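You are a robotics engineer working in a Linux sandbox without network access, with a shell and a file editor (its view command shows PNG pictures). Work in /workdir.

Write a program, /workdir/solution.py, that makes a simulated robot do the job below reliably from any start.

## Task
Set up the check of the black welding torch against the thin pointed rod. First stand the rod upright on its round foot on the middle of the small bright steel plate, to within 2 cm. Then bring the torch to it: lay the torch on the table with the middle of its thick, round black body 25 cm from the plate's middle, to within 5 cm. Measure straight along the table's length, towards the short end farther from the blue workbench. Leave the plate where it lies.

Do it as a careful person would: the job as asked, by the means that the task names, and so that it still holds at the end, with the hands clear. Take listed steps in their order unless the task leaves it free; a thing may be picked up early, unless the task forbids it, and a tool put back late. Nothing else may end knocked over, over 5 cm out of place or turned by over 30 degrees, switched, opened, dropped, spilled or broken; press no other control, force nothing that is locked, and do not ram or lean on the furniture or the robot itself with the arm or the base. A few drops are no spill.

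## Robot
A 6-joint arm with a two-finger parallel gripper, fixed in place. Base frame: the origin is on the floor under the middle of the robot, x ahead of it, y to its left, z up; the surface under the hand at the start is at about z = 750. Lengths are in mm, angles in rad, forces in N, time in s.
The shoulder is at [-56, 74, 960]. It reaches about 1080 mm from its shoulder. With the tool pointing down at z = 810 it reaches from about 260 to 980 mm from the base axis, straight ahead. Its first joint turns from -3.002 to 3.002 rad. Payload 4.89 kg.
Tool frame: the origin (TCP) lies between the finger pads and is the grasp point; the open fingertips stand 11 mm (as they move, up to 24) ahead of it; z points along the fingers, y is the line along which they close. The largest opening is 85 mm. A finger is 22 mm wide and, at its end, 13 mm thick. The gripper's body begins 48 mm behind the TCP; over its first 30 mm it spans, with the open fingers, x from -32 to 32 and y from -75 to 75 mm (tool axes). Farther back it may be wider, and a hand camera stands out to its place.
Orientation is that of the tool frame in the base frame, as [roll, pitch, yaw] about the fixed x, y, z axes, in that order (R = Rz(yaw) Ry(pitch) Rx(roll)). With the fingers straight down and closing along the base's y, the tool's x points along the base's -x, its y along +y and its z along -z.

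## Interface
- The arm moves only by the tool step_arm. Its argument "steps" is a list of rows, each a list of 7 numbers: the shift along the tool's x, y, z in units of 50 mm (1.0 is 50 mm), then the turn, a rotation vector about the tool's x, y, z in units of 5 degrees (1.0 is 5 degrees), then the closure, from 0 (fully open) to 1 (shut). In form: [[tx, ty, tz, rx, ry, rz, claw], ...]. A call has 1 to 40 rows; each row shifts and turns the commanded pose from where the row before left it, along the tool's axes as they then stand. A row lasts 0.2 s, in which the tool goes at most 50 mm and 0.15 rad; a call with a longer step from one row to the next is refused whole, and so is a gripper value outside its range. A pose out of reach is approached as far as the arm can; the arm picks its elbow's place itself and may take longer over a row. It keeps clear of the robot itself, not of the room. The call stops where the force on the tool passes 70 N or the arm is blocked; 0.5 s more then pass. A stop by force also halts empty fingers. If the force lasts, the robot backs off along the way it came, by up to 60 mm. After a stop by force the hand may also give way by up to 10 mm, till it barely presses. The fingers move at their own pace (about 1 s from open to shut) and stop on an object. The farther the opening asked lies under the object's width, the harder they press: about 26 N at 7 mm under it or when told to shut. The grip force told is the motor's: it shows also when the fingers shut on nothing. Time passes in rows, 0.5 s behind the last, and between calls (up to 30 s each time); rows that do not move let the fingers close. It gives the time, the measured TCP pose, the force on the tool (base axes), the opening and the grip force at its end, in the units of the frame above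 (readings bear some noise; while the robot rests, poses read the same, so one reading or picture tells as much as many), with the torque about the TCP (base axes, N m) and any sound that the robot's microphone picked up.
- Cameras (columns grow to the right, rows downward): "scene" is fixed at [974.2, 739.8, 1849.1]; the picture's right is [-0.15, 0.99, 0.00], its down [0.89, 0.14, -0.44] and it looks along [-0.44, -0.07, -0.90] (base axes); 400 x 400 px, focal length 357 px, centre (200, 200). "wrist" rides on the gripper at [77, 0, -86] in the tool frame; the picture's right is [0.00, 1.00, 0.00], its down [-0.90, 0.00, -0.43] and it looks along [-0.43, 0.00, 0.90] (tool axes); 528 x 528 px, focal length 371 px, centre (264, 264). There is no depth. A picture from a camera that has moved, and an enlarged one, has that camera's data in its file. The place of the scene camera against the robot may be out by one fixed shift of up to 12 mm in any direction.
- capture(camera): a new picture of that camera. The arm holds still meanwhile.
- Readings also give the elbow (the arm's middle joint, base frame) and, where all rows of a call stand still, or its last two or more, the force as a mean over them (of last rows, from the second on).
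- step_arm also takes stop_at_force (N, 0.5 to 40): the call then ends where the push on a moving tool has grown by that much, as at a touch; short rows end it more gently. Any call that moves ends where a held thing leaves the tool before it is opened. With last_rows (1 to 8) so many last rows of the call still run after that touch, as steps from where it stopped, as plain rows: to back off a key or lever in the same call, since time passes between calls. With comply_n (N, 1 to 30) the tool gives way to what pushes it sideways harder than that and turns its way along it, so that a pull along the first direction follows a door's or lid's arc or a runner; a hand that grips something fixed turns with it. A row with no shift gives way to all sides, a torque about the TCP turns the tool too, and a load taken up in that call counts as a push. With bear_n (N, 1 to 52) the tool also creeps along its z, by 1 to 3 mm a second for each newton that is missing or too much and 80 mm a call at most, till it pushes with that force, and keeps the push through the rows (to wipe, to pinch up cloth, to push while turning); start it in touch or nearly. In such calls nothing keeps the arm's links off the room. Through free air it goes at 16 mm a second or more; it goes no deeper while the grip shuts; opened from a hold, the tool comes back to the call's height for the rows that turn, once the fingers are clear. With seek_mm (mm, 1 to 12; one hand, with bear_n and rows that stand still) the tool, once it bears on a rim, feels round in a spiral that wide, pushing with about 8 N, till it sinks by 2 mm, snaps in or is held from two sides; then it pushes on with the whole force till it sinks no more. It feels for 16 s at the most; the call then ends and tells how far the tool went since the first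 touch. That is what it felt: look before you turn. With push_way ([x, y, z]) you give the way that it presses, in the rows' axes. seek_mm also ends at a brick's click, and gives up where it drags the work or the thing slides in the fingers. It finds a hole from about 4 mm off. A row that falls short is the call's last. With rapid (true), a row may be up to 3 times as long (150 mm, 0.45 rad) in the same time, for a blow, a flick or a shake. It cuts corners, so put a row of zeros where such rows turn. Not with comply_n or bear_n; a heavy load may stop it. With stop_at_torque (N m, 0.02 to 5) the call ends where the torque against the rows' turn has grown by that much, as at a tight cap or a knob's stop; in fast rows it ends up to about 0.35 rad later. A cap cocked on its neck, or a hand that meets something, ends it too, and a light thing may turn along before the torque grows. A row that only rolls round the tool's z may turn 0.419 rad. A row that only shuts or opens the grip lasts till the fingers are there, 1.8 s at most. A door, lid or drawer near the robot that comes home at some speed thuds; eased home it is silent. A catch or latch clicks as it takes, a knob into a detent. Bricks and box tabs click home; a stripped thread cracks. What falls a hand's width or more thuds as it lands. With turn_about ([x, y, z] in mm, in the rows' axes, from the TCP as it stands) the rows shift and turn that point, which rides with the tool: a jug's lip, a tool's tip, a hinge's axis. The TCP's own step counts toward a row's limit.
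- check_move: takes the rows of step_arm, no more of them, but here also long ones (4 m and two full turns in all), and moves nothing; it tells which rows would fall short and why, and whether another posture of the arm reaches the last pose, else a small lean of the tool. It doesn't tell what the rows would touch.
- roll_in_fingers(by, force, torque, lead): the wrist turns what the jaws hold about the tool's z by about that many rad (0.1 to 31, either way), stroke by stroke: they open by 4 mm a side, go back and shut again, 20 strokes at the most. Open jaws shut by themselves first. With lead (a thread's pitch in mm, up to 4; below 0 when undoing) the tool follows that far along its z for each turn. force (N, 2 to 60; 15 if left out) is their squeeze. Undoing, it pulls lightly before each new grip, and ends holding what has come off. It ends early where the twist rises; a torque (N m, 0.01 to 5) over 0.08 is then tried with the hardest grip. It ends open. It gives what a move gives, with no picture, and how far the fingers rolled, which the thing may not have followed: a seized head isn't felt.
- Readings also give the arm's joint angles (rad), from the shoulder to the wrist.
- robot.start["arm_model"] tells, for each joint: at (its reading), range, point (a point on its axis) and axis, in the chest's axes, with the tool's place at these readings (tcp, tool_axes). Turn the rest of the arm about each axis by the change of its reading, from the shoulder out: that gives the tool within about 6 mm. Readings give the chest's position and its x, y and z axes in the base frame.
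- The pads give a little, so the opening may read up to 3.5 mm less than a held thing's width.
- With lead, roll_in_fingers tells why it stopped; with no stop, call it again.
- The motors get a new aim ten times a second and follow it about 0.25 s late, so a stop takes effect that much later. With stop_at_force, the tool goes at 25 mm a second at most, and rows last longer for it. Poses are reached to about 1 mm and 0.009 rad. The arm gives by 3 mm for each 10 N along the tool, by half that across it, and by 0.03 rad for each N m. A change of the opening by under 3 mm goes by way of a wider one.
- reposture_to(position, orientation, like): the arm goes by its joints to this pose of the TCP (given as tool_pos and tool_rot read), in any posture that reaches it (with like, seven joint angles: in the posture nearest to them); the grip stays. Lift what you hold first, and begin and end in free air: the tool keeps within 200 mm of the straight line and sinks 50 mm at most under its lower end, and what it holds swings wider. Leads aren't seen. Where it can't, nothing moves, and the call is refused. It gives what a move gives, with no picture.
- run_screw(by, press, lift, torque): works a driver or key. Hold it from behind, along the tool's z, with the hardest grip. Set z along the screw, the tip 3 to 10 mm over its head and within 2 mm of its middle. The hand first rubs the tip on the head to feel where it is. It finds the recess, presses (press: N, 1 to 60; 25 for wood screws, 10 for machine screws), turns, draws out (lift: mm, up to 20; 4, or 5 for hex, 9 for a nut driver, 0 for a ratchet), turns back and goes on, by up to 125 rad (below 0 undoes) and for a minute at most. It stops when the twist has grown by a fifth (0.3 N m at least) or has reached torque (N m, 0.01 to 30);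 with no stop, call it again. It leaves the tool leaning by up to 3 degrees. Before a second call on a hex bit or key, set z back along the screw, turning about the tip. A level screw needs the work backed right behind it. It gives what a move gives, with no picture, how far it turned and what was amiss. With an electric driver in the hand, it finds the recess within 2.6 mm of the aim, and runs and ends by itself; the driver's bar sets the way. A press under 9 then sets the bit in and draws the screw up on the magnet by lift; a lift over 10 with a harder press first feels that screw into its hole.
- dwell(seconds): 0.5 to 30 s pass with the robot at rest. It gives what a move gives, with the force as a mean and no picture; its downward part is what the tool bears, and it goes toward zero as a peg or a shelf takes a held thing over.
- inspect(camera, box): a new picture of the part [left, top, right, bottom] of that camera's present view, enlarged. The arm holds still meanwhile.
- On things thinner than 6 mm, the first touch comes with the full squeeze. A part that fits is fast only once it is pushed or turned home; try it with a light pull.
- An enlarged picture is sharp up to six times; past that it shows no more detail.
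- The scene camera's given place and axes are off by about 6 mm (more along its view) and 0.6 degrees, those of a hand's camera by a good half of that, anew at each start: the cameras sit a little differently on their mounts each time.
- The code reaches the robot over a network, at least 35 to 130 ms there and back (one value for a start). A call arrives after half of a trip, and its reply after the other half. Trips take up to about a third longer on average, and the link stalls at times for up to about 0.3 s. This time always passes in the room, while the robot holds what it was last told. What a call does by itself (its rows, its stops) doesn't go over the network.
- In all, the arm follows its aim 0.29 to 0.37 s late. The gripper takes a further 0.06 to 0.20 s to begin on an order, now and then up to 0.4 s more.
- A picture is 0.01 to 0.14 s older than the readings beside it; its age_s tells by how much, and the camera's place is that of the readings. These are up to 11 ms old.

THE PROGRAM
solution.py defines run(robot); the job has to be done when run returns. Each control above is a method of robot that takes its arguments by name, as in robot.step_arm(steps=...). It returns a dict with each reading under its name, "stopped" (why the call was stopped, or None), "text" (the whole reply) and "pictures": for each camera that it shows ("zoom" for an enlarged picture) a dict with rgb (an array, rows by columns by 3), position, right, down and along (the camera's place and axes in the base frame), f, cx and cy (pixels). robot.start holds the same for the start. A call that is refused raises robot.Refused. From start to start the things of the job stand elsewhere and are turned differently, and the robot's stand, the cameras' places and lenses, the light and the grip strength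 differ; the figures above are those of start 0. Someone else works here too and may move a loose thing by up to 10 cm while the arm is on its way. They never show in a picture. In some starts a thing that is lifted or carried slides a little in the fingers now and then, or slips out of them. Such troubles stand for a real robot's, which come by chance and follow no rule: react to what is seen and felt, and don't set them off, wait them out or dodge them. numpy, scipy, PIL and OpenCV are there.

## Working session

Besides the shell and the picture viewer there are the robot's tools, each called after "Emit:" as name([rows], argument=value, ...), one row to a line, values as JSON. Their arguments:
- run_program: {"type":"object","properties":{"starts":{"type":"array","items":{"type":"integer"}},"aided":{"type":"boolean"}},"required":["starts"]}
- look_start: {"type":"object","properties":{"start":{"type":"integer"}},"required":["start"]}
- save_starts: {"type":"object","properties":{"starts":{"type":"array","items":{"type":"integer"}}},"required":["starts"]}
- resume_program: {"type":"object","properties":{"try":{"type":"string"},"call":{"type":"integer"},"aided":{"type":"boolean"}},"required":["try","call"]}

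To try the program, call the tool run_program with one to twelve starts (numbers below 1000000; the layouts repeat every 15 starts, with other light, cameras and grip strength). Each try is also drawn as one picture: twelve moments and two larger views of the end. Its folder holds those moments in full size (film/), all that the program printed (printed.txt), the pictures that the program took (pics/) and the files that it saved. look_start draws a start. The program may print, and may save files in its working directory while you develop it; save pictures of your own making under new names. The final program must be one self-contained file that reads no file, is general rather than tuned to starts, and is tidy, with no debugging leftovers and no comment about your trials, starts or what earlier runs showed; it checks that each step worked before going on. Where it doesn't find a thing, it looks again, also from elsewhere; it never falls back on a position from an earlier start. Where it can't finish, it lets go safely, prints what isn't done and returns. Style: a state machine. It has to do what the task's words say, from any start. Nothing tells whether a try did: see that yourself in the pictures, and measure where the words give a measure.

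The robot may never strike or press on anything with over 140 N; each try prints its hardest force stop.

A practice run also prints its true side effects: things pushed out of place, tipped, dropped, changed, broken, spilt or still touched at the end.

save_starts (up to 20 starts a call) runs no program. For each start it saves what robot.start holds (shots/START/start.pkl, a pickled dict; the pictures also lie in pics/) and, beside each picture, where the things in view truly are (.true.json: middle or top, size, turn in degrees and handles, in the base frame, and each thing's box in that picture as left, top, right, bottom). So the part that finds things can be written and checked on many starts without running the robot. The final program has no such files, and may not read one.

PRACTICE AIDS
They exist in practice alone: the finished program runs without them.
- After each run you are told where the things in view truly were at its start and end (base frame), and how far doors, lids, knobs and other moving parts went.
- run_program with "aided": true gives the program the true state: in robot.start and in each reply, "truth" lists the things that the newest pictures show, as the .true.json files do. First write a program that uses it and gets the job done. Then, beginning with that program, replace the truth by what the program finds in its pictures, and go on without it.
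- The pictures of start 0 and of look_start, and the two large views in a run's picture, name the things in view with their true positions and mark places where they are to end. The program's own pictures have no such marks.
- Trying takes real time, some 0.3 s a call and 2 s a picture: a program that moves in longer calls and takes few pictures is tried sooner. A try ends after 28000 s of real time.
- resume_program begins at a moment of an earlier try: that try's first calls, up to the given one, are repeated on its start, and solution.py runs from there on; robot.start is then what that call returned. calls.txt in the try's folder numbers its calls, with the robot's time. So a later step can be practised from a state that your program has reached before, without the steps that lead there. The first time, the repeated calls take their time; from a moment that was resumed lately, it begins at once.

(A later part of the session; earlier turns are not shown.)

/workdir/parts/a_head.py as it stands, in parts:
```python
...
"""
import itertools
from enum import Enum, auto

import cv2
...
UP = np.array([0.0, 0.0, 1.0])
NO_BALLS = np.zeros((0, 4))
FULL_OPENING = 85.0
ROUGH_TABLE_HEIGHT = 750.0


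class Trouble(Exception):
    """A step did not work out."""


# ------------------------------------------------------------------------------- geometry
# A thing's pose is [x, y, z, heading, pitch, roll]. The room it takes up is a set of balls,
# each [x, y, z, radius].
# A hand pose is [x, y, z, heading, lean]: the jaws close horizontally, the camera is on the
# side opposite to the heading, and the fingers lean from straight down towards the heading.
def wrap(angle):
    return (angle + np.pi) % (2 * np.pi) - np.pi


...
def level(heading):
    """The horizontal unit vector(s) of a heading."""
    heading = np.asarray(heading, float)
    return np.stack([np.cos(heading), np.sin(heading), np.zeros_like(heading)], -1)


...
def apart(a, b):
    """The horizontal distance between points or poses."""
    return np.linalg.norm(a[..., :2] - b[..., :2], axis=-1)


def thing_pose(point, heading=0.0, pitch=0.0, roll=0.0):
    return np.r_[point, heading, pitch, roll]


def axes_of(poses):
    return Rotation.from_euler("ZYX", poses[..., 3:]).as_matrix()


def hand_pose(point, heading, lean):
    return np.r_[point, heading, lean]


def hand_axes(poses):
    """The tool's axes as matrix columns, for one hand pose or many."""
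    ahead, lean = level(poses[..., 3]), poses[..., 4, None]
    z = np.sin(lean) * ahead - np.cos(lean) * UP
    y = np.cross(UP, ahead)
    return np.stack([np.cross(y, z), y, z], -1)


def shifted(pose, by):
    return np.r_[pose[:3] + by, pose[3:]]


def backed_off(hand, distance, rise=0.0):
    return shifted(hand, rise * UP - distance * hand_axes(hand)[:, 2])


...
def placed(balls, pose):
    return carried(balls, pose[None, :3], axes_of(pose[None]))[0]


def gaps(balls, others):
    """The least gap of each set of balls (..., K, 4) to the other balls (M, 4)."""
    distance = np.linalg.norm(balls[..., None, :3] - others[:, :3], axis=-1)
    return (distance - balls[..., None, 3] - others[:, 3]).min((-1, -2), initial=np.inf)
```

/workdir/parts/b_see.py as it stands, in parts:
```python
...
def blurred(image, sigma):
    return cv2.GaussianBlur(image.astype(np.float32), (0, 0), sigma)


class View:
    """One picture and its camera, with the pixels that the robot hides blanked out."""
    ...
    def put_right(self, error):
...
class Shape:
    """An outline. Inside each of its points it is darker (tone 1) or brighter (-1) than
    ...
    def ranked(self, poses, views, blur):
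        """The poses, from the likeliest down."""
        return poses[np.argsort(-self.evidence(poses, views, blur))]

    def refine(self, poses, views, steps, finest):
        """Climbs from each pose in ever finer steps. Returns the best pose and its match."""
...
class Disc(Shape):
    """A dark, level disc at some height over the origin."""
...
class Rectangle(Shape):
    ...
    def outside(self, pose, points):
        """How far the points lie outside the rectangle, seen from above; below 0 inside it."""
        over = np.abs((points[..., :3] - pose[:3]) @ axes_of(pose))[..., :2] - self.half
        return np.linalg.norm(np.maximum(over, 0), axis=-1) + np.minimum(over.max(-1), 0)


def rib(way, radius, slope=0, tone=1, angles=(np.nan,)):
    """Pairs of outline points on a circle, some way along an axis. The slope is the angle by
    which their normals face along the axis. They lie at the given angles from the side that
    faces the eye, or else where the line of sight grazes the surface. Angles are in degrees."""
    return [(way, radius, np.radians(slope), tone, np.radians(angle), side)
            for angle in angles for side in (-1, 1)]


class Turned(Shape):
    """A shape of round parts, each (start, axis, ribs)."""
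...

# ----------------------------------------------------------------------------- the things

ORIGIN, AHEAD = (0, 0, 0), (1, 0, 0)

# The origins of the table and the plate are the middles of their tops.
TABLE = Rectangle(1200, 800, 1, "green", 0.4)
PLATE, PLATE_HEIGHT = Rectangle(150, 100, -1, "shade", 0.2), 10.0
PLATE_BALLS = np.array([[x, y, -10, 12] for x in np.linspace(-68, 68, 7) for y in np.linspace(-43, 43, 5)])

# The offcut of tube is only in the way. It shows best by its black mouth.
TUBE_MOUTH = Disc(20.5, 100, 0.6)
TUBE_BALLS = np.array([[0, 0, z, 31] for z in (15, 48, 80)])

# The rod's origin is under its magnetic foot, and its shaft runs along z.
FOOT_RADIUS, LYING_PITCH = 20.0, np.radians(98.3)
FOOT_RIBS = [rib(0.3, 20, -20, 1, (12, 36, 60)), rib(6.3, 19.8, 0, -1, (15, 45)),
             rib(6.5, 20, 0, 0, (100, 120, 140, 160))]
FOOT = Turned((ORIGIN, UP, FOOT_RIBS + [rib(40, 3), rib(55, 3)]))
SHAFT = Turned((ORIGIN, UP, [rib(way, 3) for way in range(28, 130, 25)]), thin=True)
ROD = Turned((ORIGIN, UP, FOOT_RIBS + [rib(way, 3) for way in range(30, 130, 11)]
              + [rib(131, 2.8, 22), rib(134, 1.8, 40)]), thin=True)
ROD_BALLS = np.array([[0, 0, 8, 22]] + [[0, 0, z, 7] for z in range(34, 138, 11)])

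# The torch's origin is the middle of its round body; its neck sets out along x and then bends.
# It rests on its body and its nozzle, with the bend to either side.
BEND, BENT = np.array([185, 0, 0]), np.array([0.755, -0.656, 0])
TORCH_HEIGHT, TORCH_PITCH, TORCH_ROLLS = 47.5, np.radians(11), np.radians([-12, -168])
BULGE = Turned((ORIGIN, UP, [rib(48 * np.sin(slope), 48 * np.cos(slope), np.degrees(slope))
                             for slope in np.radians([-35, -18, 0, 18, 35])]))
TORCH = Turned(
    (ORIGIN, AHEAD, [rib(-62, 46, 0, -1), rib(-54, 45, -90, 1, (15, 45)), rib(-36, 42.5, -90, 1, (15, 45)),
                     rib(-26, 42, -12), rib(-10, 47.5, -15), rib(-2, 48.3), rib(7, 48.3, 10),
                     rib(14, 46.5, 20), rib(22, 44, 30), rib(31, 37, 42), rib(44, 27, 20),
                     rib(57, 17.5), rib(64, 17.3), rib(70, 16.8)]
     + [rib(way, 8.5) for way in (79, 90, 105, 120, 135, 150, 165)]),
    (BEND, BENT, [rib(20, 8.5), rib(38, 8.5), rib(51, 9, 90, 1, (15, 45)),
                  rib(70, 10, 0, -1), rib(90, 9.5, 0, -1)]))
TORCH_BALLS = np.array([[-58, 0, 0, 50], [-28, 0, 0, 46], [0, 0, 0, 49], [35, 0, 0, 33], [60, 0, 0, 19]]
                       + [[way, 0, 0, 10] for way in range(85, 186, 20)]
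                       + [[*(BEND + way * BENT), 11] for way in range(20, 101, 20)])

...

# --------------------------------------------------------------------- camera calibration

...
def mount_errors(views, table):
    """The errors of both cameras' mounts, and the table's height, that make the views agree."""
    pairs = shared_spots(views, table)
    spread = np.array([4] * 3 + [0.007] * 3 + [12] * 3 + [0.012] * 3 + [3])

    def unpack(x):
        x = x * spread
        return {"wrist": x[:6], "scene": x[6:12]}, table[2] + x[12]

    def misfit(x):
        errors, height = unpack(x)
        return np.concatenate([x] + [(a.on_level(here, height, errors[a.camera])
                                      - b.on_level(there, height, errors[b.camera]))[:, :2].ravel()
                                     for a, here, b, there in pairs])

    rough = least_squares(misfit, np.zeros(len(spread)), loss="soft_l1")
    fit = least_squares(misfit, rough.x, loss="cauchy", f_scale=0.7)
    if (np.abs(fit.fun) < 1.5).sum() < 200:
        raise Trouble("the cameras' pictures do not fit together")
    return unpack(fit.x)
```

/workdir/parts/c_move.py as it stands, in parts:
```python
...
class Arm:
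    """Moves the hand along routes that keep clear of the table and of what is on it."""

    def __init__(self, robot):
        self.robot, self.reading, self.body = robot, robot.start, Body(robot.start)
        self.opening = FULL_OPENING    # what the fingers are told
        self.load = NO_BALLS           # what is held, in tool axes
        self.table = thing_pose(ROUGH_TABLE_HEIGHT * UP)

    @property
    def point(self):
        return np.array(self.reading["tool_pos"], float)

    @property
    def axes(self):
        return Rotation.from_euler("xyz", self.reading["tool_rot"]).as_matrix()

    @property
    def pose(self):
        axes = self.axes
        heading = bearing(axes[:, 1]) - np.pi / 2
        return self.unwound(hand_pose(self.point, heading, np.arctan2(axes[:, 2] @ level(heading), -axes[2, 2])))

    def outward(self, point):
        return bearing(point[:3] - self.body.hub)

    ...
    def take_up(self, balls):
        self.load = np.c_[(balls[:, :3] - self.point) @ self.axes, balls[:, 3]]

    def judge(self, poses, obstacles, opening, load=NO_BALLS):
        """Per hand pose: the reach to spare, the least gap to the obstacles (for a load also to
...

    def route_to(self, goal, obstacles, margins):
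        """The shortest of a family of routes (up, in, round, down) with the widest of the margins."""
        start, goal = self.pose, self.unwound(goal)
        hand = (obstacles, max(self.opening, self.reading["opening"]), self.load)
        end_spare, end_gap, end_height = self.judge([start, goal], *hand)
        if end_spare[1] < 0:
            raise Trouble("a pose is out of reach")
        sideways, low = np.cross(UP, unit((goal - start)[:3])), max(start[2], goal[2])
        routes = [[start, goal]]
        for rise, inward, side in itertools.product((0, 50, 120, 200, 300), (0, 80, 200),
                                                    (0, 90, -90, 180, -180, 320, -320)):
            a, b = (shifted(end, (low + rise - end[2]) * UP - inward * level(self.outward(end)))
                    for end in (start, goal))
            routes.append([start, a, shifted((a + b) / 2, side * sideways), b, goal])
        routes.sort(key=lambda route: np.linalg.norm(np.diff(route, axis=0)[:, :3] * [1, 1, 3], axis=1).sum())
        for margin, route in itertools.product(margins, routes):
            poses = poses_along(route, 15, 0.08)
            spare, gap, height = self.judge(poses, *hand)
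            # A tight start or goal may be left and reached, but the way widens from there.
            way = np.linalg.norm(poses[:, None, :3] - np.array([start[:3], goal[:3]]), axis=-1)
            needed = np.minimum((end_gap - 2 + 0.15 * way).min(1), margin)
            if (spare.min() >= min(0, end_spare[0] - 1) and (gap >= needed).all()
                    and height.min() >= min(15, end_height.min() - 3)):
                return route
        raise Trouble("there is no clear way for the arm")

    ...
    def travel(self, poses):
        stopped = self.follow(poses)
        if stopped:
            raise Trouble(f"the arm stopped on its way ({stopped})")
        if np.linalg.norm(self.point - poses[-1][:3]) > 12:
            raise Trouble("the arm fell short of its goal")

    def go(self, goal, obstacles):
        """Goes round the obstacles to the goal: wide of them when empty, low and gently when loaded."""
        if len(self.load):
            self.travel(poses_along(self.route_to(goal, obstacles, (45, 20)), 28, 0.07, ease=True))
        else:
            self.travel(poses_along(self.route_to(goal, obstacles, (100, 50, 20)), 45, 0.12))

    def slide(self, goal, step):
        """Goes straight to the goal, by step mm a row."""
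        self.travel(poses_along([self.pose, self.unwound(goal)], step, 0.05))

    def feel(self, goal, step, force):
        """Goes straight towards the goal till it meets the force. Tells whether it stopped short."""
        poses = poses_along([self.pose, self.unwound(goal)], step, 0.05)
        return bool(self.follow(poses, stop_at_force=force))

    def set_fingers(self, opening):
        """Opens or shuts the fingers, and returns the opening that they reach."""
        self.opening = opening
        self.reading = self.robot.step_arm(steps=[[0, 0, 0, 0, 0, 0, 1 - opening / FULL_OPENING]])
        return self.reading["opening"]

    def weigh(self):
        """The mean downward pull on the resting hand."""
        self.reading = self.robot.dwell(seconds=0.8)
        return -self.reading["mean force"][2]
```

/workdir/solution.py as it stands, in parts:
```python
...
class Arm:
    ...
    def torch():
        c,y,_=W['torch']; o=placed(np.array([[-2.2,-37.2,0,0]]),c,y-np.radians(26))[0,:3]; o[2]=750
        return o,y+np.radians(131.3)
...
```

```bash
cd /workdir && python3 - <<'EOF'
import re
s=open('parts/b_see.py').read()
a=s.index('# ----------------------------------------------------------------------------- the things')
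b=s.index('# --------------------------------------------------------------------- camera calibration')
things='''# ----------------------------------------------------------------------------- the things

ORIGIN, AHEAD = (0, 0, 0), (1, 0, 0)
TABLE = Rectangle(1200, 800, 1, "green", 0.4)    # its origin is the middle of its top


def grid_points(centre, half, step):
    """A level grid that spans half (x, y) to each side of the centre pose."""
    xs, ys = (np.arange(-(size // step), size // step + 1) * step for size in half)
    offsets = np.stack(np.meshgrid(xs, ys), -1).reshape(-1, 2)
    return centre[:3] + offsets @ axes_of(centre)[:, :2].T


def poses_at(points, headings=(0.0,), pitch=0.0, roll=0.0):
    return np.vstack([np.c_[points, np.tile([heading, pitch, roll], (len(points), 1))] for heading in headings])


def first_few(poses, count, spacing):
    """The first of the poses that lie at least some mm apart."""
    chosen = []
    while len(chosen) < count and len(poses):
        chosen.append(poses[0])
        poses = poses[np.linalg.norm(poses[:, :3] - poses[0, :3], axis=1) >= spacing]
    return np.array(chosen)


def headings_every(degrees, up_to=360):
    return np.radians(np.arange(0, up_to, degrees))


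def find_table(views):
    points = grid_points(thing_pose(ROUGH_TABLE_HEIGHT * UP), (1100, 1100), 50)
    poses = TABLE.ranked(poses_at(points, headings_every(5, 180)), views, 45)
    table, match = TABLE.refine(first_few(poses, 8, 120), views, (44, 44, 0, 0.06, 0, 0), 11)
    require(match > 0.45, "the table is not in sight")
    return table


def workbench_evidence(view, table):
    """How much a view shows of blue paint next to wooden boards, beyond the table."""
    red, green, blue = np.moveaxis(view.log_rgb, -1, 0)
    way = (table[2] - view.eye[2]) / np.minimum(view.rays[..., 2:], -1e-6)
    beyond = view.open & (TABLE.outside(table, view.eye + way * view.rays) > 30)
    require(beyond.mean() > 0.05, "the room beyond the table is not in sight")
    walls = beyond & (green >= np.percentile(green[beyond], 70))
    warmth, brightness = red - blue - np.median((red - blue)[walls]), green - np.median(green[walls])
    paint = beyond & (warmth < -0.45) & (brightness < -0.6)
    wood = beyond & (warmth > 0.25) & (brightness > -1.0)
    return np.sqrt(blurred(paint, 12) * blurred(wood, 12)).mean()


class Thing:
    """A loose thing on the table, and its pose when it was last seen."""
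    pose = None

    def room(self):
        return NO_BALLS if self.pose is None else placed(self.balls, self.pose)

    def fit(self, poses, views):
        return self.shape.refine(poses, views, self.steps, self.finest)

    def search(self, views, centre, half):
        """The likeliest pose on a patch of the table's top, and its match."""
        return self.fit(self.guesses(views, centre, half), views)

    def find(self, views, table):
        """Looks for it all over the table. Tells whether it is found."""
        pose, match = self.search(views, table, TABLE.half - 20)
        self.pose = pose if match >= self.least_match else None
        return self.pose is not None

    def track(self, views, table):
        """Looks for it where it was, and round there. Tells whether it is seen."""
        if self.pose is None:
            return False
        here = self.fit(self.pose, views)
        there = self.search(views, thing_pose(np.r_[self.pose[:2], table[2]], self.pose[3]), (125, 125))
        pose, match = there if there[1] > here[1] + 0.1 else here
        if match >= self.least_match:
            self.pose = pose
        return match >= self.least_match


class Plate(Thing):
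    """Its origin is the middle of its top."""
    name, height = "plate", 10.0
    shape = Rectangle(150, 100, -1, "shade", 0.2)
    balls = np.array([[x, y, -10, 12] for x in np.linspace(-68, 68, 7) for y in np.linspace(-43, 43, 5)])
    steps, finest, least_match = (8, 8, 0, 0.12, 0, 0), 1.0, 0.5

    def guesses(self, views, centre, half):
        poses = poses_at(grid_points(centre, half, 16) + self.height * UP, headings_every(15, 180))
        return first_few(self.shape.ranked(poses, views, 13), 12, 20)


class Torch(Thing):
    """Its origin is the middle of its round body; its neck sets out along x and then bends.
    It rests on its body and its nozzle, with the bend to either side."""
    name, height, pitch, rolls = "torch", 47.5, np.radians(11), np.radians([-12, -168])
    bend, bent = np.array([185, 0, 0]), np.array([0.755, -0.656, 0])
    bulge = Turned((ORIGIN, UP, [rib(48 * np.sin(slope), 48 * np.cos(slope), np.degrees(slope))
                                 for slope in np.radians([-35, -18, 0, 18, 35])]))
    shape = Turned(
        (ORIGIN, AHEAD, [rib(-62, 46, 0, -1), rib(-54, 45, -90, 1, (15, 45)), rib(-36, 42.5, -90, 1, (15, 45)),
                         rib(-26, 42, -12), rib(-10, 47.5, -15), rib(-2, 48.3), rib(7, 48.3, 10),
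                         rib(14, 46.5, 20), rib(22, 44, 30), rib(31, 37, 42), rib(44, 27, 20),
                         rib(57, 17.5), rib(64, 17.3), rib(70, 16.8)]
         + [rib(way, 8.5) for way in (79, 90, 105, 120, 135, 150, 165)]),
        (bend, bent, [rib(20, 8.5), rib(38, 8.5), rib(51, 9, 90, 1, (15, 45)),
                      rib(70, 10, 0, -1), rib(90, 9.5, 0, -1)]))
    balls = np.vstack([[[-58, 0, 0, 50], [-28, 0, 0, 46], [0, 0, 0, 49], [35, 0, 0, 33], [60, 0, 0, 19]],
                       [[way, 0, 0, 10] for way in range(85, 186, 20)],
                       np.c_[bend + np.outer(range(20, 101, 20), bent), np.full(5, 11)]])
    steps, finest, least_match = (6, 6, 0, 0.05, 0.02, 0.15), 0.75, 0.36

    def guesses(self, views, centre, half):
        spots = self.bulge.ranked(poses_at(grid_points(centre, half, 12) + self.height * UP), views, 12)
        poses = poses_at(spots[:400, :3], headings_every(7.5), self.pitch, self.rolls[0])
        return [np.r_[pose[:5], roll] for pose in first_few(self.shape.ranked(poses, views, 9), 8, 13)
                for roll in self.rolls]


class Tube(Thing):
    """An offcut that is only in the way. It shows best by its black mouth."""
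    name = "tube"
    shape = Disc(20.5, 100, 0.6)
    balls = np.array([[0, 0, z, 31] for z in (15, 48, 80)])
    steps, finest, least_match = (5, 5, 0, 0, 0, 0), 1.25, 0.55

    def __init__(self, torch):
        self.torch = torch

    def guesses(self, views, centre, half):
        points = grid_points(centre, half, 8)
        poses = poses_at(points[apart(points, self.torch.pose) > 70])
        return first_few(self.shape.ranked(poses, views, 7), 8, 20)


class Rod(Thing):
    """Its origin is under its magnetic foot, and its shaft runs along z."""
    name, foot_radius = "rod", 20.0
    foot_ribs = [rib(0.3, 20, -20, 1, (12, 36, 60)), rib(6.3, 19.8, 0, -1, (15, 45)),
                 rib(6.5, 20, 0, 0, (100, 120, 140, 160))]
    foot = Turned((ORIGIN, UP, foot_ribs + [rib(40, 3), rib(55, 3)]))
    shaft = Turned((ORIGIN, UP, [rib(way, 3) for way in range(28, 130, 25)]), thin=True)
    shape = Turned((ORIGIN, UP, foot_ribs + [rib(way, 3) for way in range(30, 130, 11)]
                    + [rib(131, 2.8, 22), rib(134, 1.8, 40)]), thin=True)
    balls = np.array([[0, 0, 8, 22]] + [[0, 0, z, 7] for z in range(34, 138, 11)])
    steps, finest, least_match = (2, 2, 0, 0, 0, 0), 0.5, 0.35

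    def __init__(self, plate):
        self.plate = plate

    def guesses(self, views, centre, half):
        points = grid_points(centre, half, 3.5)
        points[Plate.shape.outside(self.plate.pose, points) < 0] += Plate.height * UP
        poses = self.shaft.ranked(poses_at(points, [centre[3]]), views, 4)[:1500]
        return first_few(self.shape.ranked(poses, views, 3), 16, 5)

    def track_in_hand(self, views, point, heading, length):
        """Looks for it hanging from the point by about this length: it may have slid along the
        pads, and swung between them. Tells whether it is seen."""
        poses = np.array([[0, across, -way, heading, swing, 0] for way in np.arange(length - 14, length + 46, 2)
                          for across in (-2, 0, 2) for swing in np.radians(np.arange(-30, 31))])
        poses[:, :3] = point + np.einsum("nij,nj->ni", axes_of(poses), poses[:, :3])
        poses = first_few(self.foot.ranked(poses, views, 2.5), 12, 4)
        pose, match = self.foot.refine(poses, views, (2, 2, 2, 0, 0, 0), 0.5)
        if match >= 0.44:
            shaft = point - pose[:3]
            self.pose = thing_pose(pose[:3], heading, np.arctan2(shaft @ level(heading), shaft[2]))
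        return match >= 0.44


'''
s=s[:a]+things+s[b:]
s=s.replace('''    if (np.abs(fit.fun) < 1.5).sum() < 200:
        raise Trouble("the cameras' pictures do not fit together")
''','''    require((np.abs(fit.fun) < 1.5).sum() > 200, "the cameras' pictures do not fit together")
''')
s+='''

class Cameras:
    """Takes views with the hand's camera and the fixed one."""

    def __init__(self, robot, arm):
        self.robot, self.arm = robot, arm
        self.errors = {"wrist": np.zeros(6), "scene": np.zeros(6)}

    def view(self, picture, camera):
        return View(picture, camera, self.arm.balls(), self.errors[camera])

    def capture(self, camera):
        return self.view(self.robot.capture(camera=camera)["pictures"][camera], camera)

    def zoom(self, point, half):
        """The fixed camera's enlarged view of what lies within half mm of the point."""
        whole = self.robot.start["pictures"]["scene"]
        right, down, depth = np.array([whole["right"], whole["down"], whole["along"]]) @ (point[:3] - whole["position"])
        size = np.array(whole["rgb"].shape[1::-1])
        reach = int(np.clip(whole["f"] * half / depth, 34, size.min() / 2))
        middle = np.array([whole["cx"], whole["cy"]]) + whole["f"] * np.array([right, down]) / depth
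        middle = np.clip(middle, reach, size - reach).astype(int)
        reply = self.robot.inspect(camera="scene", box=np.r_[middle - reach, middle + reach].tolist())
        return self.view(reply["pictures"]["zoom"], "scene")

    def look(self, point, half):
        return [self.capture("wrist"), self.zoom(point, half)]

    def calibrate(self, views, table):
        """Puts right these views and all later ones. Returns the table's pose as they show it."""
        self.errors, height = mount_errors(views, table)
        for view in views:
            view.put_right(self.errors[view.camera])
        table, match = TABLE.refine(np.r_[table[:2], height, table[3:]], views, (24, 24, 0, 0.03, 0, 0), 3)
        require(match > 0.3, "the table is not where it seemed to be")
        return table
'''
open('parts/b_see.py','w').write(s)

h=open('parts/a_head.py').read()
h=h.replace('''    """A step did not work out."""
''','''    """A step did not work out."""


def require(condition, trouble):
    if not condition:
        raise Trouble(trouble)
''').replace('import itertools\n','import itertools\nfrom contextlib import suppress\n')
open('parts/a_head.py','w').write(h)

m=open('parts/c_move.py').read()
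m=m.replace('''        if end_spare[1] < 0:
            raise Trouble("a pose is out of reach")
''','''        require(end_spare[1] >= 0, "a pose is out of reach")
''').replace('''        if stopped:
            raise Trouble(f"the arm stopped on its way ({stopped})")
        if np.linalg.norm(self.point - poses[-1][:3]) > 12:
            raise Trouble("the arm fell short of its goal")
''','''        require(not stopped, f"the arm stopped on its way ({stopped})")
        require(np.linalg.norm(self.point - poses[-1][:3]) < 12, "the arm fell short of its goal")
''').replace('''    def route_to(self''','''    def comfort(self, poses, obstacles, opening):
        """A score for the reach and the room that these hand poses leave; -inf if they leave none."""
        spare, gap, height = (values.min() for values in self.judge(poses, obstacles, opening))
        return min(spare, 60) + 2 * min(gap, 50) if spare > 2 and gap > 6 and height > 0 else -np.inf

    def within_reach(self, pose):
        """The pose, drawn in towards the robot if it lies too far out."""
        poses = [shifted(pose, -way * level(self.outward(pose))) for way in range(0, 450, 15)]
        return poses[np.argmax(self.judge(poses, NO_BALLS, FULL_OPENING)[0] > 30)]

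    def route_to(self''')
open('parts/c_move.py','w').write(m)
EOF
cat > parts/d_job.py <<'EOF'


# -------------------------------------------------------------------------------- the job

TORCH_DISTANCE = 250.0
ROD_TOLERANCE, TORCH_TOLERANCE = 12.0, 30.0    # tighter than asked, as the cameras err a little
CARRY_HEIGHT = 35.0
MOST_TROUBLES, MOST_STEPS = 8, 80

# Along the table and across it from its middle, and the heading and the lean in degrees.
# The first and the last stop look out over the table's ends.
SURVEY_STOPS = ((150, 0, -90, 50), (230, -120, -35, -8), (0, -120, 0, -20), (-230, -120, 35, -8), (0, 0, 90, 50))


class Grip:
    """A way to hold a thing: the grasp point and the hand's lean, both in the thing's own axes;
    the opening to come and go with, the stand-offs (back, up) on that way, and the width held."""

    def __init__(self, point, lean, opening, stand_offs, width):
        self.point, self.lean = np.array(point, float), lean
        self.opening, self.stand_offs, self.width = opening, stand_offs, width

    def on(self, pose):
        """The hand pose that holds a thing which has this pose."""
        return hand_pose(pose[:3] + axes_of(np.r_[pose[:5], 0]) @ self.point, pose[3], self.lean - pose[4])

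    def hands(self, pose):
        """The hand poses that are needed to pick the thing up at this pose, or to put it there."""
        hand = self.on(pose)
        return [hand, shifted(hand, CARRY_HEIGHT * UP)] + [backed_off(hand, *way) for way in self.stand_offs]

    def fit(self, hand, pose):
        """Follows a thing that has shifted in the fingers."""
        self.point, self.lean = (hand[:3] - pose[:3]) @ axes_of(pose), hand[4] + pose[4]


def shaft_grip(lean):
    return Grip((0, 0, 98), lean, 45, ((120, 0), (55, 0)), 6)


def collar_grip():
    return Grip((76, 0, -2), np.radians(-43), 62, ((80, 120), (25, 75)), 35)


def best(options, score, trouble):
    scores = [score(option) for option in options]
    require(np.isfinite(max(scores)), trouble)
    return options[int(np.argmax(scores))]


class State(Enum):
    FIND_TABLE = auto()
    SURVEY = auto()
    CHECK_ROD = auto()
    PICK_ROD = auto()
    PLACE_ROD = auto()
    CHECK_TORCH = auto()
    PICK_TORCH = auto()
    PLACE_TORCH = auto()
    RECOVER = auto()
    GIVE_UP = auto()
    DONE = auto()


class Job:
    """The state machine. Each state is the method of its name, and returns the next state."""

    def __init__(self, robot):
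        self.robot, self.arm = robot, Arm(robot)
        self.cameras = Cameras(robot, self.arm)
        self.plate, self.torch = Plate(), Torch()
        self.rod, self.tube = Rod(self.plate), Tube(self.torch)
        self.things = (self.plate, self.torch, self.rod, self.tube)
        self.away = None         # along the table, away from the workbench
        self.held = self.grip = self.picked_at = None
        self.rod_is_set = False
        self.troubles = 0

    def run(self):
        state = State.FIND_TABLE
        for step in itertools.count():
            if state is State.DONE:
                return
            if self.troubles > MOST_TROUBLES or step > MOST_STEPS:
                state = State.GIVE_UP
            try:
                state = getattr(self, state.name.lower())()
            except (Trouble, self.robot.Refused) as trouble:
                print(f"{state.name}: {trouble}")
                self.troubles += 1
                state = State.RECOVER

    # ---- states

    def find_table(self):
        if self.troubles:
            self.arm.go(self.arm.within_reach(shifted(self.arm.pose, 2 * self.aside())), NO_BALLS)
        self.arm.table = find_table([self.cameras.capture("scene"), self.cameras.capture("wrist")])
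        return State.SURVEY

    def survey(self):
        """Looks over the whole table and past its ends, and finds the workbench and the things."""
        arm, table = self.arm, self.arm.table
        out = min(table[3] + np.pi / 2, table[3] - np.pi / 2, key=lambda h: abs(wrap(h - arm.outward(table))))
        along, across = level(out - np.pi / 2), level(out)
        views = []
        for x, y, turn, lean in SURVEY_STOPS:
            point = table[:3] + x * along + y * across + 440 * UP + self.aside()
            arm.opening = FULL_OPENING
            arm.go(arm.within_reach(hand_pose(point, out + np.radians(turn), np.radians(lean))), self.obstacles())
            views += self.cameras.look(table[:3] + np.sign(turn) * 270 * along, 450)
        arm.table = self.cameras.calibrate(views, table)
        if self.away is None:
            first, last = (workbench_evidence(view, arm.table) for view in (views[0], views[-2]))
            require(max(first, last) > 3 * min(first, last) + 0.002, "the workbench is not in sight")
            length = level(arm.table[3])
            self.away = length * np.sign(length @ along) * np.sign(last - first)
        for thing in self.things:
            require(thing.find(views, arm.table) or thing is self.tube, f"the {thing.name} is not in sight")
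        return State.CHECK_ROD

    def check_rod(self):
        self.rod_is_set = False
        views = self.overlook(self.rod)
        self.plate.track(views, self.arm.table)
        self.see(self.rod, views)
        self.rod_is_set = apart(self.rod.pose, self.plate.pose) < ROD_TOLERANCE
        return State.CHECK_TORCH if self.rod_is_set else State.PICK_ROD

    def pick_rod(self):
        """Takes the rod by its shaft, with a lean that also suits the plate."""
        def score(grip):
            return (sum(max(self.comfort(self.rod, grip, pose) for pose in self.upright_poses(spot))
                        for spot in (self.rod.pose, self.plate.pose)) - 25 * abs(grip.lean - 0.6))

        grips = [shaft_grip(lean) for lean in np.radians([15, 25, 35, 45, 52, 57, 62])]
        grip = best(grips, score, "the rod cannot be brought to the plate")
        self.rod.pose = self.best_upright_pose(grip, self.rod.pose)
        if not self.grasp(self.rod, grip, 6):
            return State.CHECK_ROD
        self.peel_rod()
        self.lift()
        return State.PLACE_ROD

    def place_rod(self):
        """Stops short of the plate to see it and the rod in the hand, then stands the rod on it."""
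        arm, grip = self.arm, self.grip
        self.glance(self.plate)
        for short, height in ((110, CARRY_HEIGHT - Plate.height), (0, 20)):
            goal = self.best_upright_pose(grip, self.plate.pose)
            self.carry(shifted(grip.on(goal), height * UP - short * level(goal[3])))
            views = self.cameras.look(self.plate.pose, 230)
            self.see(self.plate, views)
            if self.rod.track_in_hand(views, arm.point, arm.pose[3], np.linalg.norm(grip.point)):
                grip.fit(arm.pose, self.rod.pose)
                arm.take_up(self.rod.room())
        if apart(goal, self.plate.pose) > 15:
            return State.PLACE_ROD
        goal[:3] = self.plate.pose[:3]
        arm.slide(shifted(grip.on(goal), 12 * UP), 4)
        self.set_down(goal)
        return State.CHECK_ROD

    def check_torch(self):
        self.see(self.torch, self.overlook(self.torch))
        if apart(self.torch.pose, self.torch_goal()) > TORCH_TOLERANCE:
            return State.PICK_TORCH
        self.glance(self.plate)
        if (apart(self.rod.pose, self.plate.pose) > ROD_TOLERANCE + 5
                or apart(self.torch.pose, self.torch_goal()) > TORCH_TOLERANCE + 5):
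            return State.CHECK_ROD
        print("The rod stands on the middle of the plate, and the torch lies 25 cm from it.")
        return State.DONE

    def pick_torch(self):
        grip = collar_grip()
        require(np.isfinite(self.comfort(self.torch, grip, self.torch.pose)), "the torch cannot be reached")
        if not self.grasp(self.torch, grip, 8):
            return State.CHECK_TORCH
        self.lift()
        return State.PLACE_TORCH

    def place_torch(self):
        """Lays the torch at its goal, turned so that its neck keeps off the plate and the rod."""
        def score(pose):
            room = placed(Torch.balls, pose)
            gap = min(gaps(room, self.obstacles(self.torch)), -TABLE.outside(self.arm.table, room).max() - 20)
            return (self.comfort(self.torch, self.grip, pose) + (3 * min(gap, 45) if gap > 10 else -np.inf)
                    - 30 * abs(wrap(pose[3] - self.torch.pose[3])))

        self.glance(self.plate)
        poses = poses_at(self.torch_goal()[None], self.torch.pose[3] + headings_every(10), *self.torch.pose[4:])
        goal = best(poses, score, "there is no room for the torch")
        self.carry(shifted(self.grip.on(goal), CARRY_HEIGHT * UP))
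        self.glance(self.plate)
        if apart(goal, self.torch_goal()) > 15:
            return State.PLACE_TORCH
        self.set_down(goal)
        return State.CHECK_ROD

    def recover(self):
        self.let_go()
        return State.FIND_TABLE if self.away is None else State.SURVEY

    def give_up(self):
        with suppress(Trouble, self.robot.Refused):
            self.let_go()
        if not self.rod_is_set:
            print("Not done: standing the rod on the middle of the plate.")
        print("Not done: laying the torch 25 cm from the plate.")
        return State.DONE

    # ---- looking

    def aside(self):
        """A shift of the places to look from, another one after each trouble."""
        return min(self.troubles, 1) * 70 * level(2.4 * self.troubles)

    def see(self, thing, views):
        require(thing.track(views, self.arm.table), f"the {thing.name} is not in sight")

    def overlook(self, thing):
        """Holds the hand's camera over a thing, and returns both cameras' views of it."""
        def hand(lean, turn):
            pose = hand_pose(thing.pose[:3], self.arm.outward(thing.pose) + turn, lean)
            return shifted(pose, 40 * UP - hand_axes(pose) @ [-37, 0, 276])

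        hands = [hand(lean, 0.3 * np.sin(2.4 * self.troubles)) for lean in np.radians([15, 30, 0, 45, -15, 55])]
        self.arm.opening = FULL_OPENING
        self.arm.go(best(hands, lambda pose: self.arm.comfort(pose, self.obstacles(), FULL_OPENING),
                         f"the {thing.name} is out of reach"), self.obstacles())
        return self.cameras.look(thing.pose, 230)

    def glance(self, thing):
        """Brings up to date what the cameras see from here, between the hand and a thing."""
        middle = (self.arm.point + thing.pose[:3]) / 2
        views = self.cameras.look(middle, apart(middle, thing.pose) + 200)
        for other in self.things:
            if other is not self.held:
                other.track(views, self.arm.table)

    # ---- planning

    def obstacles(self, but=None):
        return np.vstack([thing.room() for thing in self.things if thing is not but])

    def torch_goal(self):
        return np.r_[(self.plate.pose[:3] + TORCH_DISTANCE * self.away)[:2], self.arm.table[2] + Torch.height]

    def comfort(self, thing, grip, pose):
        return self.arm.comfort(grip.hands(pose), self.obstacles(thing), grip.opening)

    def upright_poses(self, spot):
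        """The rod's poses on a spot, from the one that faces away from the robot."""
        turns = np.radians([0, -15, 15, -35, 35, -60, 60, -90, 90])
        return poses_at(spot[None, :3], self.arm.outward(spot) + turns)

    def best_upright_pose(self, grip, spot):
        return best(self.upright_poses(spot),
                    lambda pose: self.comfort(self.rod, grip, pose) - 12 * abs(pose[3] - self.arm.outward(spot)),
                    "the rod cannot be held upright there")

    # ---- handling

    def holds(self, grip):
        return abs(self.arm.reading["opening"] - grip.width) < 0.5 * grip.width

    def grasp(self, thing, grip, force):
        """Closes in on a thing by stages and grips it. Returns False if it moves away meanwhile."""
        arm, planned = self.arm, thing.pose
        far, near = grip.stand_offs
        arm.opening = FULL_OPENING
        arm.go(backed_off(grip.on(thing.pose), *far), self.obstacles())
        self.see(thing, self.cameras.look(thing.pose, 180))
        if apart(thing.pose, planned) > 15:
            return False
        arm.opening, hand = grip.opening, grip.on(thing.pose)
        arm.slide(backed_off(hand, *near), 20)
        planned = thing.pose
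        if thing.track(self.cameras.look(thing.pose, 180), arm.table) and apart(thing.pose, planned) > 12:
            arm.slide(backed_off(hand, *far), 20)
            return False
        thing.pose = planned
        require(not arm.feel(hand, 5, force), f"the hand met something on its way to the {thing.name}")
        arm.set_fingers(0)
        self.held, self.grip, self.picked_at = thing, grip, thing.pose
        require(self.holds(grip), f"the fingers missed the {thing.name}")
        arm.take_up(thing.room())
        return True

    def peel_rod(self):
        """The foot clings to steel too hard for a straight pull: tips it over its rim first."""
        rim = self.rod.pose[:3] + Rod.foot_radius * level(self.rod.pose[3])
        tipped = [thing_pose(rim + 0.3 * degrees * UP, self.rod.pose[3], np.radians(degrees)) for degrees in range(1, 8)]
        self.arm.travel([self.grip.on(shifted(pose, -Rod.foot_radius * axes_of(pose)[:, 0])) for pose in tipped])

    def lift(self):
        self.arm.slide(shifted(self.grip.on(self.picked_at), CARRY_HEIGHT * UP), 5)
        require(self.holds(self.grip), f"the {self.held.name} slipped out")

    def carry(self, hand):
        self.arm.go(hand, self.obstacles(self.held))
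        require(self.holds(self.grip), f"the {self.held.name} slipped out")

    def set_down(self, pose):
        """Lowers the held thing to this pose till its weight is borne, lets go and draws back."""
        arm, thing = self.arm, self.held
        touched = arm.feel(shifted(self.grip.on(pose), -15 * UP), 1.5, 4 if thing is self.rod else 10)
        require(touched, f"the {thing.name} met nothing to rest on")
        for _ in range(12):
            if arm.weigh() < 1.5:
                break
            arm.slide(shifted(arm.pose, -2 * UP), 1)
        thing.pose = pose
        self.release()

    def release(self):
        arm, grip = self.arm, self.grip
        arm.set_fingers(grip.opening)
        self.held, arm.load = None, NO_BALLS
        hand = arm.pose
        for way in reversed(grip.stand_offs):
            arm.slide(backed_off(hand, *way), 15)

    def let_go(self):
        """Puts what is held back where it was picked up, and lifts the hand clear."""
        arm = self.arm
        arm.weigh()
        if self.held and self.holds(self.grip):
            self.carry(shifted(self.grip.on(self.picked_at), CARRY_HEIGHT * UP))
            self.set_down(self.picked_at)
        elif self.held:
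            self.release()
        rise = arm.table[2] + 260 - arm.point[2]
        if rise > 0:
            arm.slide(arm.within_reach(backed_off(arm.pose, 25, rise)), 15)


def run(robot):
    Job(robot).run()
EOF
cat > parts/z_debug.py <<'EOF'


# ======================= development only =======================
import builtins, pickle, time, traceback
_OUT=[]; _LOG=[]; _W={}; _J={}
def _say(*a): _OUT.append(' '.join(str(x) for x in a))
def print(*a): _say('PRINT',*a); builtins.print(*[str(x)[:150] for x in a])
def _true(name):
    k={'tube':'offcut'}.get(name,name)
    if k not in _W: return None
    c,y,t=_W[k]
    if name=='torch':
        a=y-np.radians(26); R=np.array([[np.cos(a),-np.sin(a)],[np.sin(a),np.cos(a)]])
        o=c[:2]+R@[-2.2,-37.2]; h=y+np.radians(131.3)
        return np.r_[o-72*np.cos(np.radians(11))*level(h)[:2],c[2]+8.5,h]
    return np.r_[c+{'rod':[0,0,-69],'plate':[0,0,5],'tube':[0,0,-50]}[name],y]
class _Spy:
    def __init__(s,r): s.r=r; s.start=r.start; s.Refused=r.Refused; s.n=0; s.note(r.start,'start')
    def note(s,rep,tag):
        for t in rep.get('truth') or []:
            n=t['name'].split()[-1]; c=np.array(t.get('centre',t.get('top')),float)
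            held=_J.get('j') and _J['j'].held and _J['j'].held.name==n
            if n in _W and n!='nozzle' and not held and (np.linalg.norm(c-_W[n][0])>4 or abs(t.get('tilt',0)-_W[n][2])>3): _say(f'      truth: {n} {_W[n][0]}->{c} yaw {t["yaw"]} tilt {t.get("tilt")}')
            _W[n]=(c,np.radians(t['yaw']),t.get('tilt',0))
    def __getattr__(s,name):
        def call(**k):
            rep=getattr(s.r,name)(**k); s.n+=1; s.note(rep,name)
            if name in('capture','inspect'):
                pic=list(rep['pictures'].values())[0]
                _LOG.append((f"{s.n}_{_J.get('state')}"+('_zoom' if k['camera']=='scene' else ''),pic,{q:v for q,v in _J['j'].arm.reading.items() if q!='pictures'},rep.get('truth') or []))
            elif name=='dwell': _say(f'    #{s.n} weigh {-rep["mean force"][2]:.1f} z {rep["tool_pos"][2]} open {rep["opening"]}')
            else:
                extra=[l for l in rep['text'].split('\n') if 'sound' in l.lower() or 'heard' in l.lower()]
                _say(f'    #{s.n} t={rep["clock"]} rows {len(k["steps"])} ->',rep['tool_pos'],'open',rep['opening'],'F',rep['wrist_force'],rep['stopped'] or '',*extra)
            return rep
        return call
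def _wrap_thing(fn):
    orig=getattr(Thing,fn,None) or getattr(Rod,fn)
    def f(self,*a,**k):
        _J['m']=[]; t0=time.process_time(); old=self.pose; r=orig(self,*a,**k); T=_true(self.name); e=''
        if T is not None and self.pose is not None:
            c=self.pose[:3]+(69*(axes_of(self.pose)[:,2]-UP) if self.name=='rod' else 0)
            e=f'err {np.round(c-T[:3])}'+(f' {np.degrees(wrap(self.pose[3]-T[3])):.0f}deg' if self.name=='torch' else '')+(f' tilt {np.degrees(self.pose[4]):.0f}/{_W["rod"][2]}' if self.name=='rod' else '')
            if np.linalg.norm(c-T[:3])>8: e+=' BAD'
        _say(f'  {fn} {self.name} {r} m={np.round(_J["m"],2)}',None if self.pose is None else np.round(np.r_[self.pose[:3],np.degrees(self.pose[3:])]),e,f'{time.process_time()-t0:.1f}s')
        return r
    setattr(Thing if hasattr(Thing,fn) else Rod,fn,f)
for _f in ('find','track','track_in_hand'): _wrap_thing(_f)
_refine=Shape.refine
def _r(self,*a):
    p,m=_refine(self,*a); _J.setdefault('m',[]).append(m)
    if self is TABLE: _say('  table',np.round(p,2),round(m,2),_W.get('top'))
    return p,m
Shape.refine=_r
_we=workbench_evidence
def workbench_evidence(*a):
    e=_we(*a); _say('  bench',round(float(e),4)); return e
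def _wrap_state(n):
    orig=getattr(Job,n)
    def f(self):
        _J['state']=n; _say('STATE',n); _J.setdefault('states',[]).append(n); return orig(self)
    setattr(Job,n,f)
for _s in State:
    if hasattr(Job,_s.name.lower()): _wrap_state(_s.name.lower())
def run(robot):
    np.set_printoptions(suppress=True,linewidth=200)
    pickle.dump(robot.start,open('start.pkl','wb'))
    j=_J['j']=Job(_Spy(robot))
    try:
        (globals().get('_test') or Job.run)(j)
    except Exception:
        _say(traceback.format_exc()); builtins.print(traceback.format_exc()[-400:])
    finally:
        pickle.dump(_LOG,open('log.pkl','wb')); pickle.dump((j.cameras.errors,j.arm.table[2]),open('cal.pkl','wb'))
        open('out.txt','w').write('\n'.join(_OUT)+'\n')
        builtins.print(len(_J.get('states',[])),'states;',sum('BAD' in l for l in _OUT),'BAD; cpu',round(time.process_time()))
EOF
cat > build.sh <<'EOF'
#!/bin/sh
# usage: build.sh [extra parts]
cd /workdir; cat parts/a_head.py parts/b_see.py parts/c_move.py parts/d_job.py "$@" > solution.py
python3 -c "import sys; sys.dont_write_bytecode=True; import solution" && wc -l solution.py
EOF
chmod +x build.sh; cp solution.py parts/proto_full.py; ./build.sh parts/z_debug.py
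```

```text
1158 solution.py
```

```bash
cd /workdir && python3 - <<'EOF'
s=open('parts/d_job.py').read()
s=s.replace('''    """A way to hold a thing: the grasp point and the hand's lean, both in the thing's own axes;
    the opening to come and go with, the stand-offs (back, up) on that way, and the width held."""''','''    """A way to hold a thing: the pads' middle and the hand's lean, both in the thing's own axes;
    the opening to come and go with, the stand-offs (back, up) on that way, and the width held."""''')
s=s.replace('''        return hand_pose(pose[:3] + axes_of(np.r_[pose[:5], 0]) @ self.point, pose[3], self.lean - pose[4])
''','''        pads = pose[:3] + axes_of(np.r_[pose[:5], 0]) @ self.point
        return backed_off(hand_pose(pads, pose[3], self.lean - pose[4]), PADS_AHEAD)
''')
s=s.replace('''    def fit(self, hand, pose):
        """Follows a thing that has shifted in the fingers."""
        self.point, self.lean = (hand[:3] - pose[:3]) @ axes_of(pose), hand[4] + pose[4]
''','''    def fit(self, arm, pose):
        """Follows a thing that has shifted in the fingers."""
        self.point, self.lean = (arm.pads - pose[:3]) @ axes_of(pose), arm.pose[4] + pose[4]
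''')
s=s.replace('(0, 0, 98)','(0, 0, 92)').replace('(76, 0, -2)','(71.5, 0, -6.5)')
s=s.replace('track_in_hand(views, arm.point,','track_in_hand(views, arm.pads,').replace('grip.fit(arm.pose, self.rod.pose)','grip.fit(arm, self.rod.pose)')
open('parts/d_job.py','w').write(s)
m=open('parts/c_move.py').read()
m=m.replace('''    @property
    def pose(self):''','''    @property
    def pads(self):
        return self.point + PADS_AHEAD * self.axes[:, 2]

    @property
    def pose(self):''')
open('parts/c_move.py','w').write(m)
h=open('parts/a_head.py').read()
h=h.replace('FULL_OPENING = 85.0\n','FULL_OPENING = 85.0\nPADS_AHEAD = 6.0    # from the TCP to the middle of the shut pads\n')
open('parts/a_head.py','w').write(h)
EOF
./build.sh parts/z_debug.py
```

```text
1164 solution.py
```

Emit:
run_program(starts=[17], aided=true)

```text
start 17: the program ran to its end; ended at 149 s after 81 calls; force stops 0; side effects: none; picture: runs/015_start17/film.png
truly, at the start (base frame, mm): thin pointed rod middle [259.0, 653.0, 819.0], turned 29.0 degrees; bright test plate middle [120.0, 773.0, 755.0], turned -45.0 degrees; welding torch middle [695.0, 534.0, 789.0], turned 26.0 degrees; welding table top top [283.0, 636.0, 750.0], turned -45.0 degrees; tube offcut middle [176.0, 361.0, 800.0], turned -45.0 degrees
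truly, at the end (base frame, mm): thin pointed rod middle [120.0, 771.0, 829.0], turned 42.0 degrees; bright test plate middle [119.0, 773.0, 755.0], turned -45.0 degrees; welding torch middle [212.0, 636.0, 789.0], turned 46.0 degrees; welding table top top [283.0, 636.0, 750.0], turned -45.0 degrees; tube offcut middle [176.0, 361.0, 800.0], turned -45.0 degrees; gas nozzle middle [52.0, 661.0, 761.0], turned 46.0 degrees
The rod stands on the middle of the plate, and the torch lies 25 cm from it.
11 states; 0 BAD; cpu 52
```

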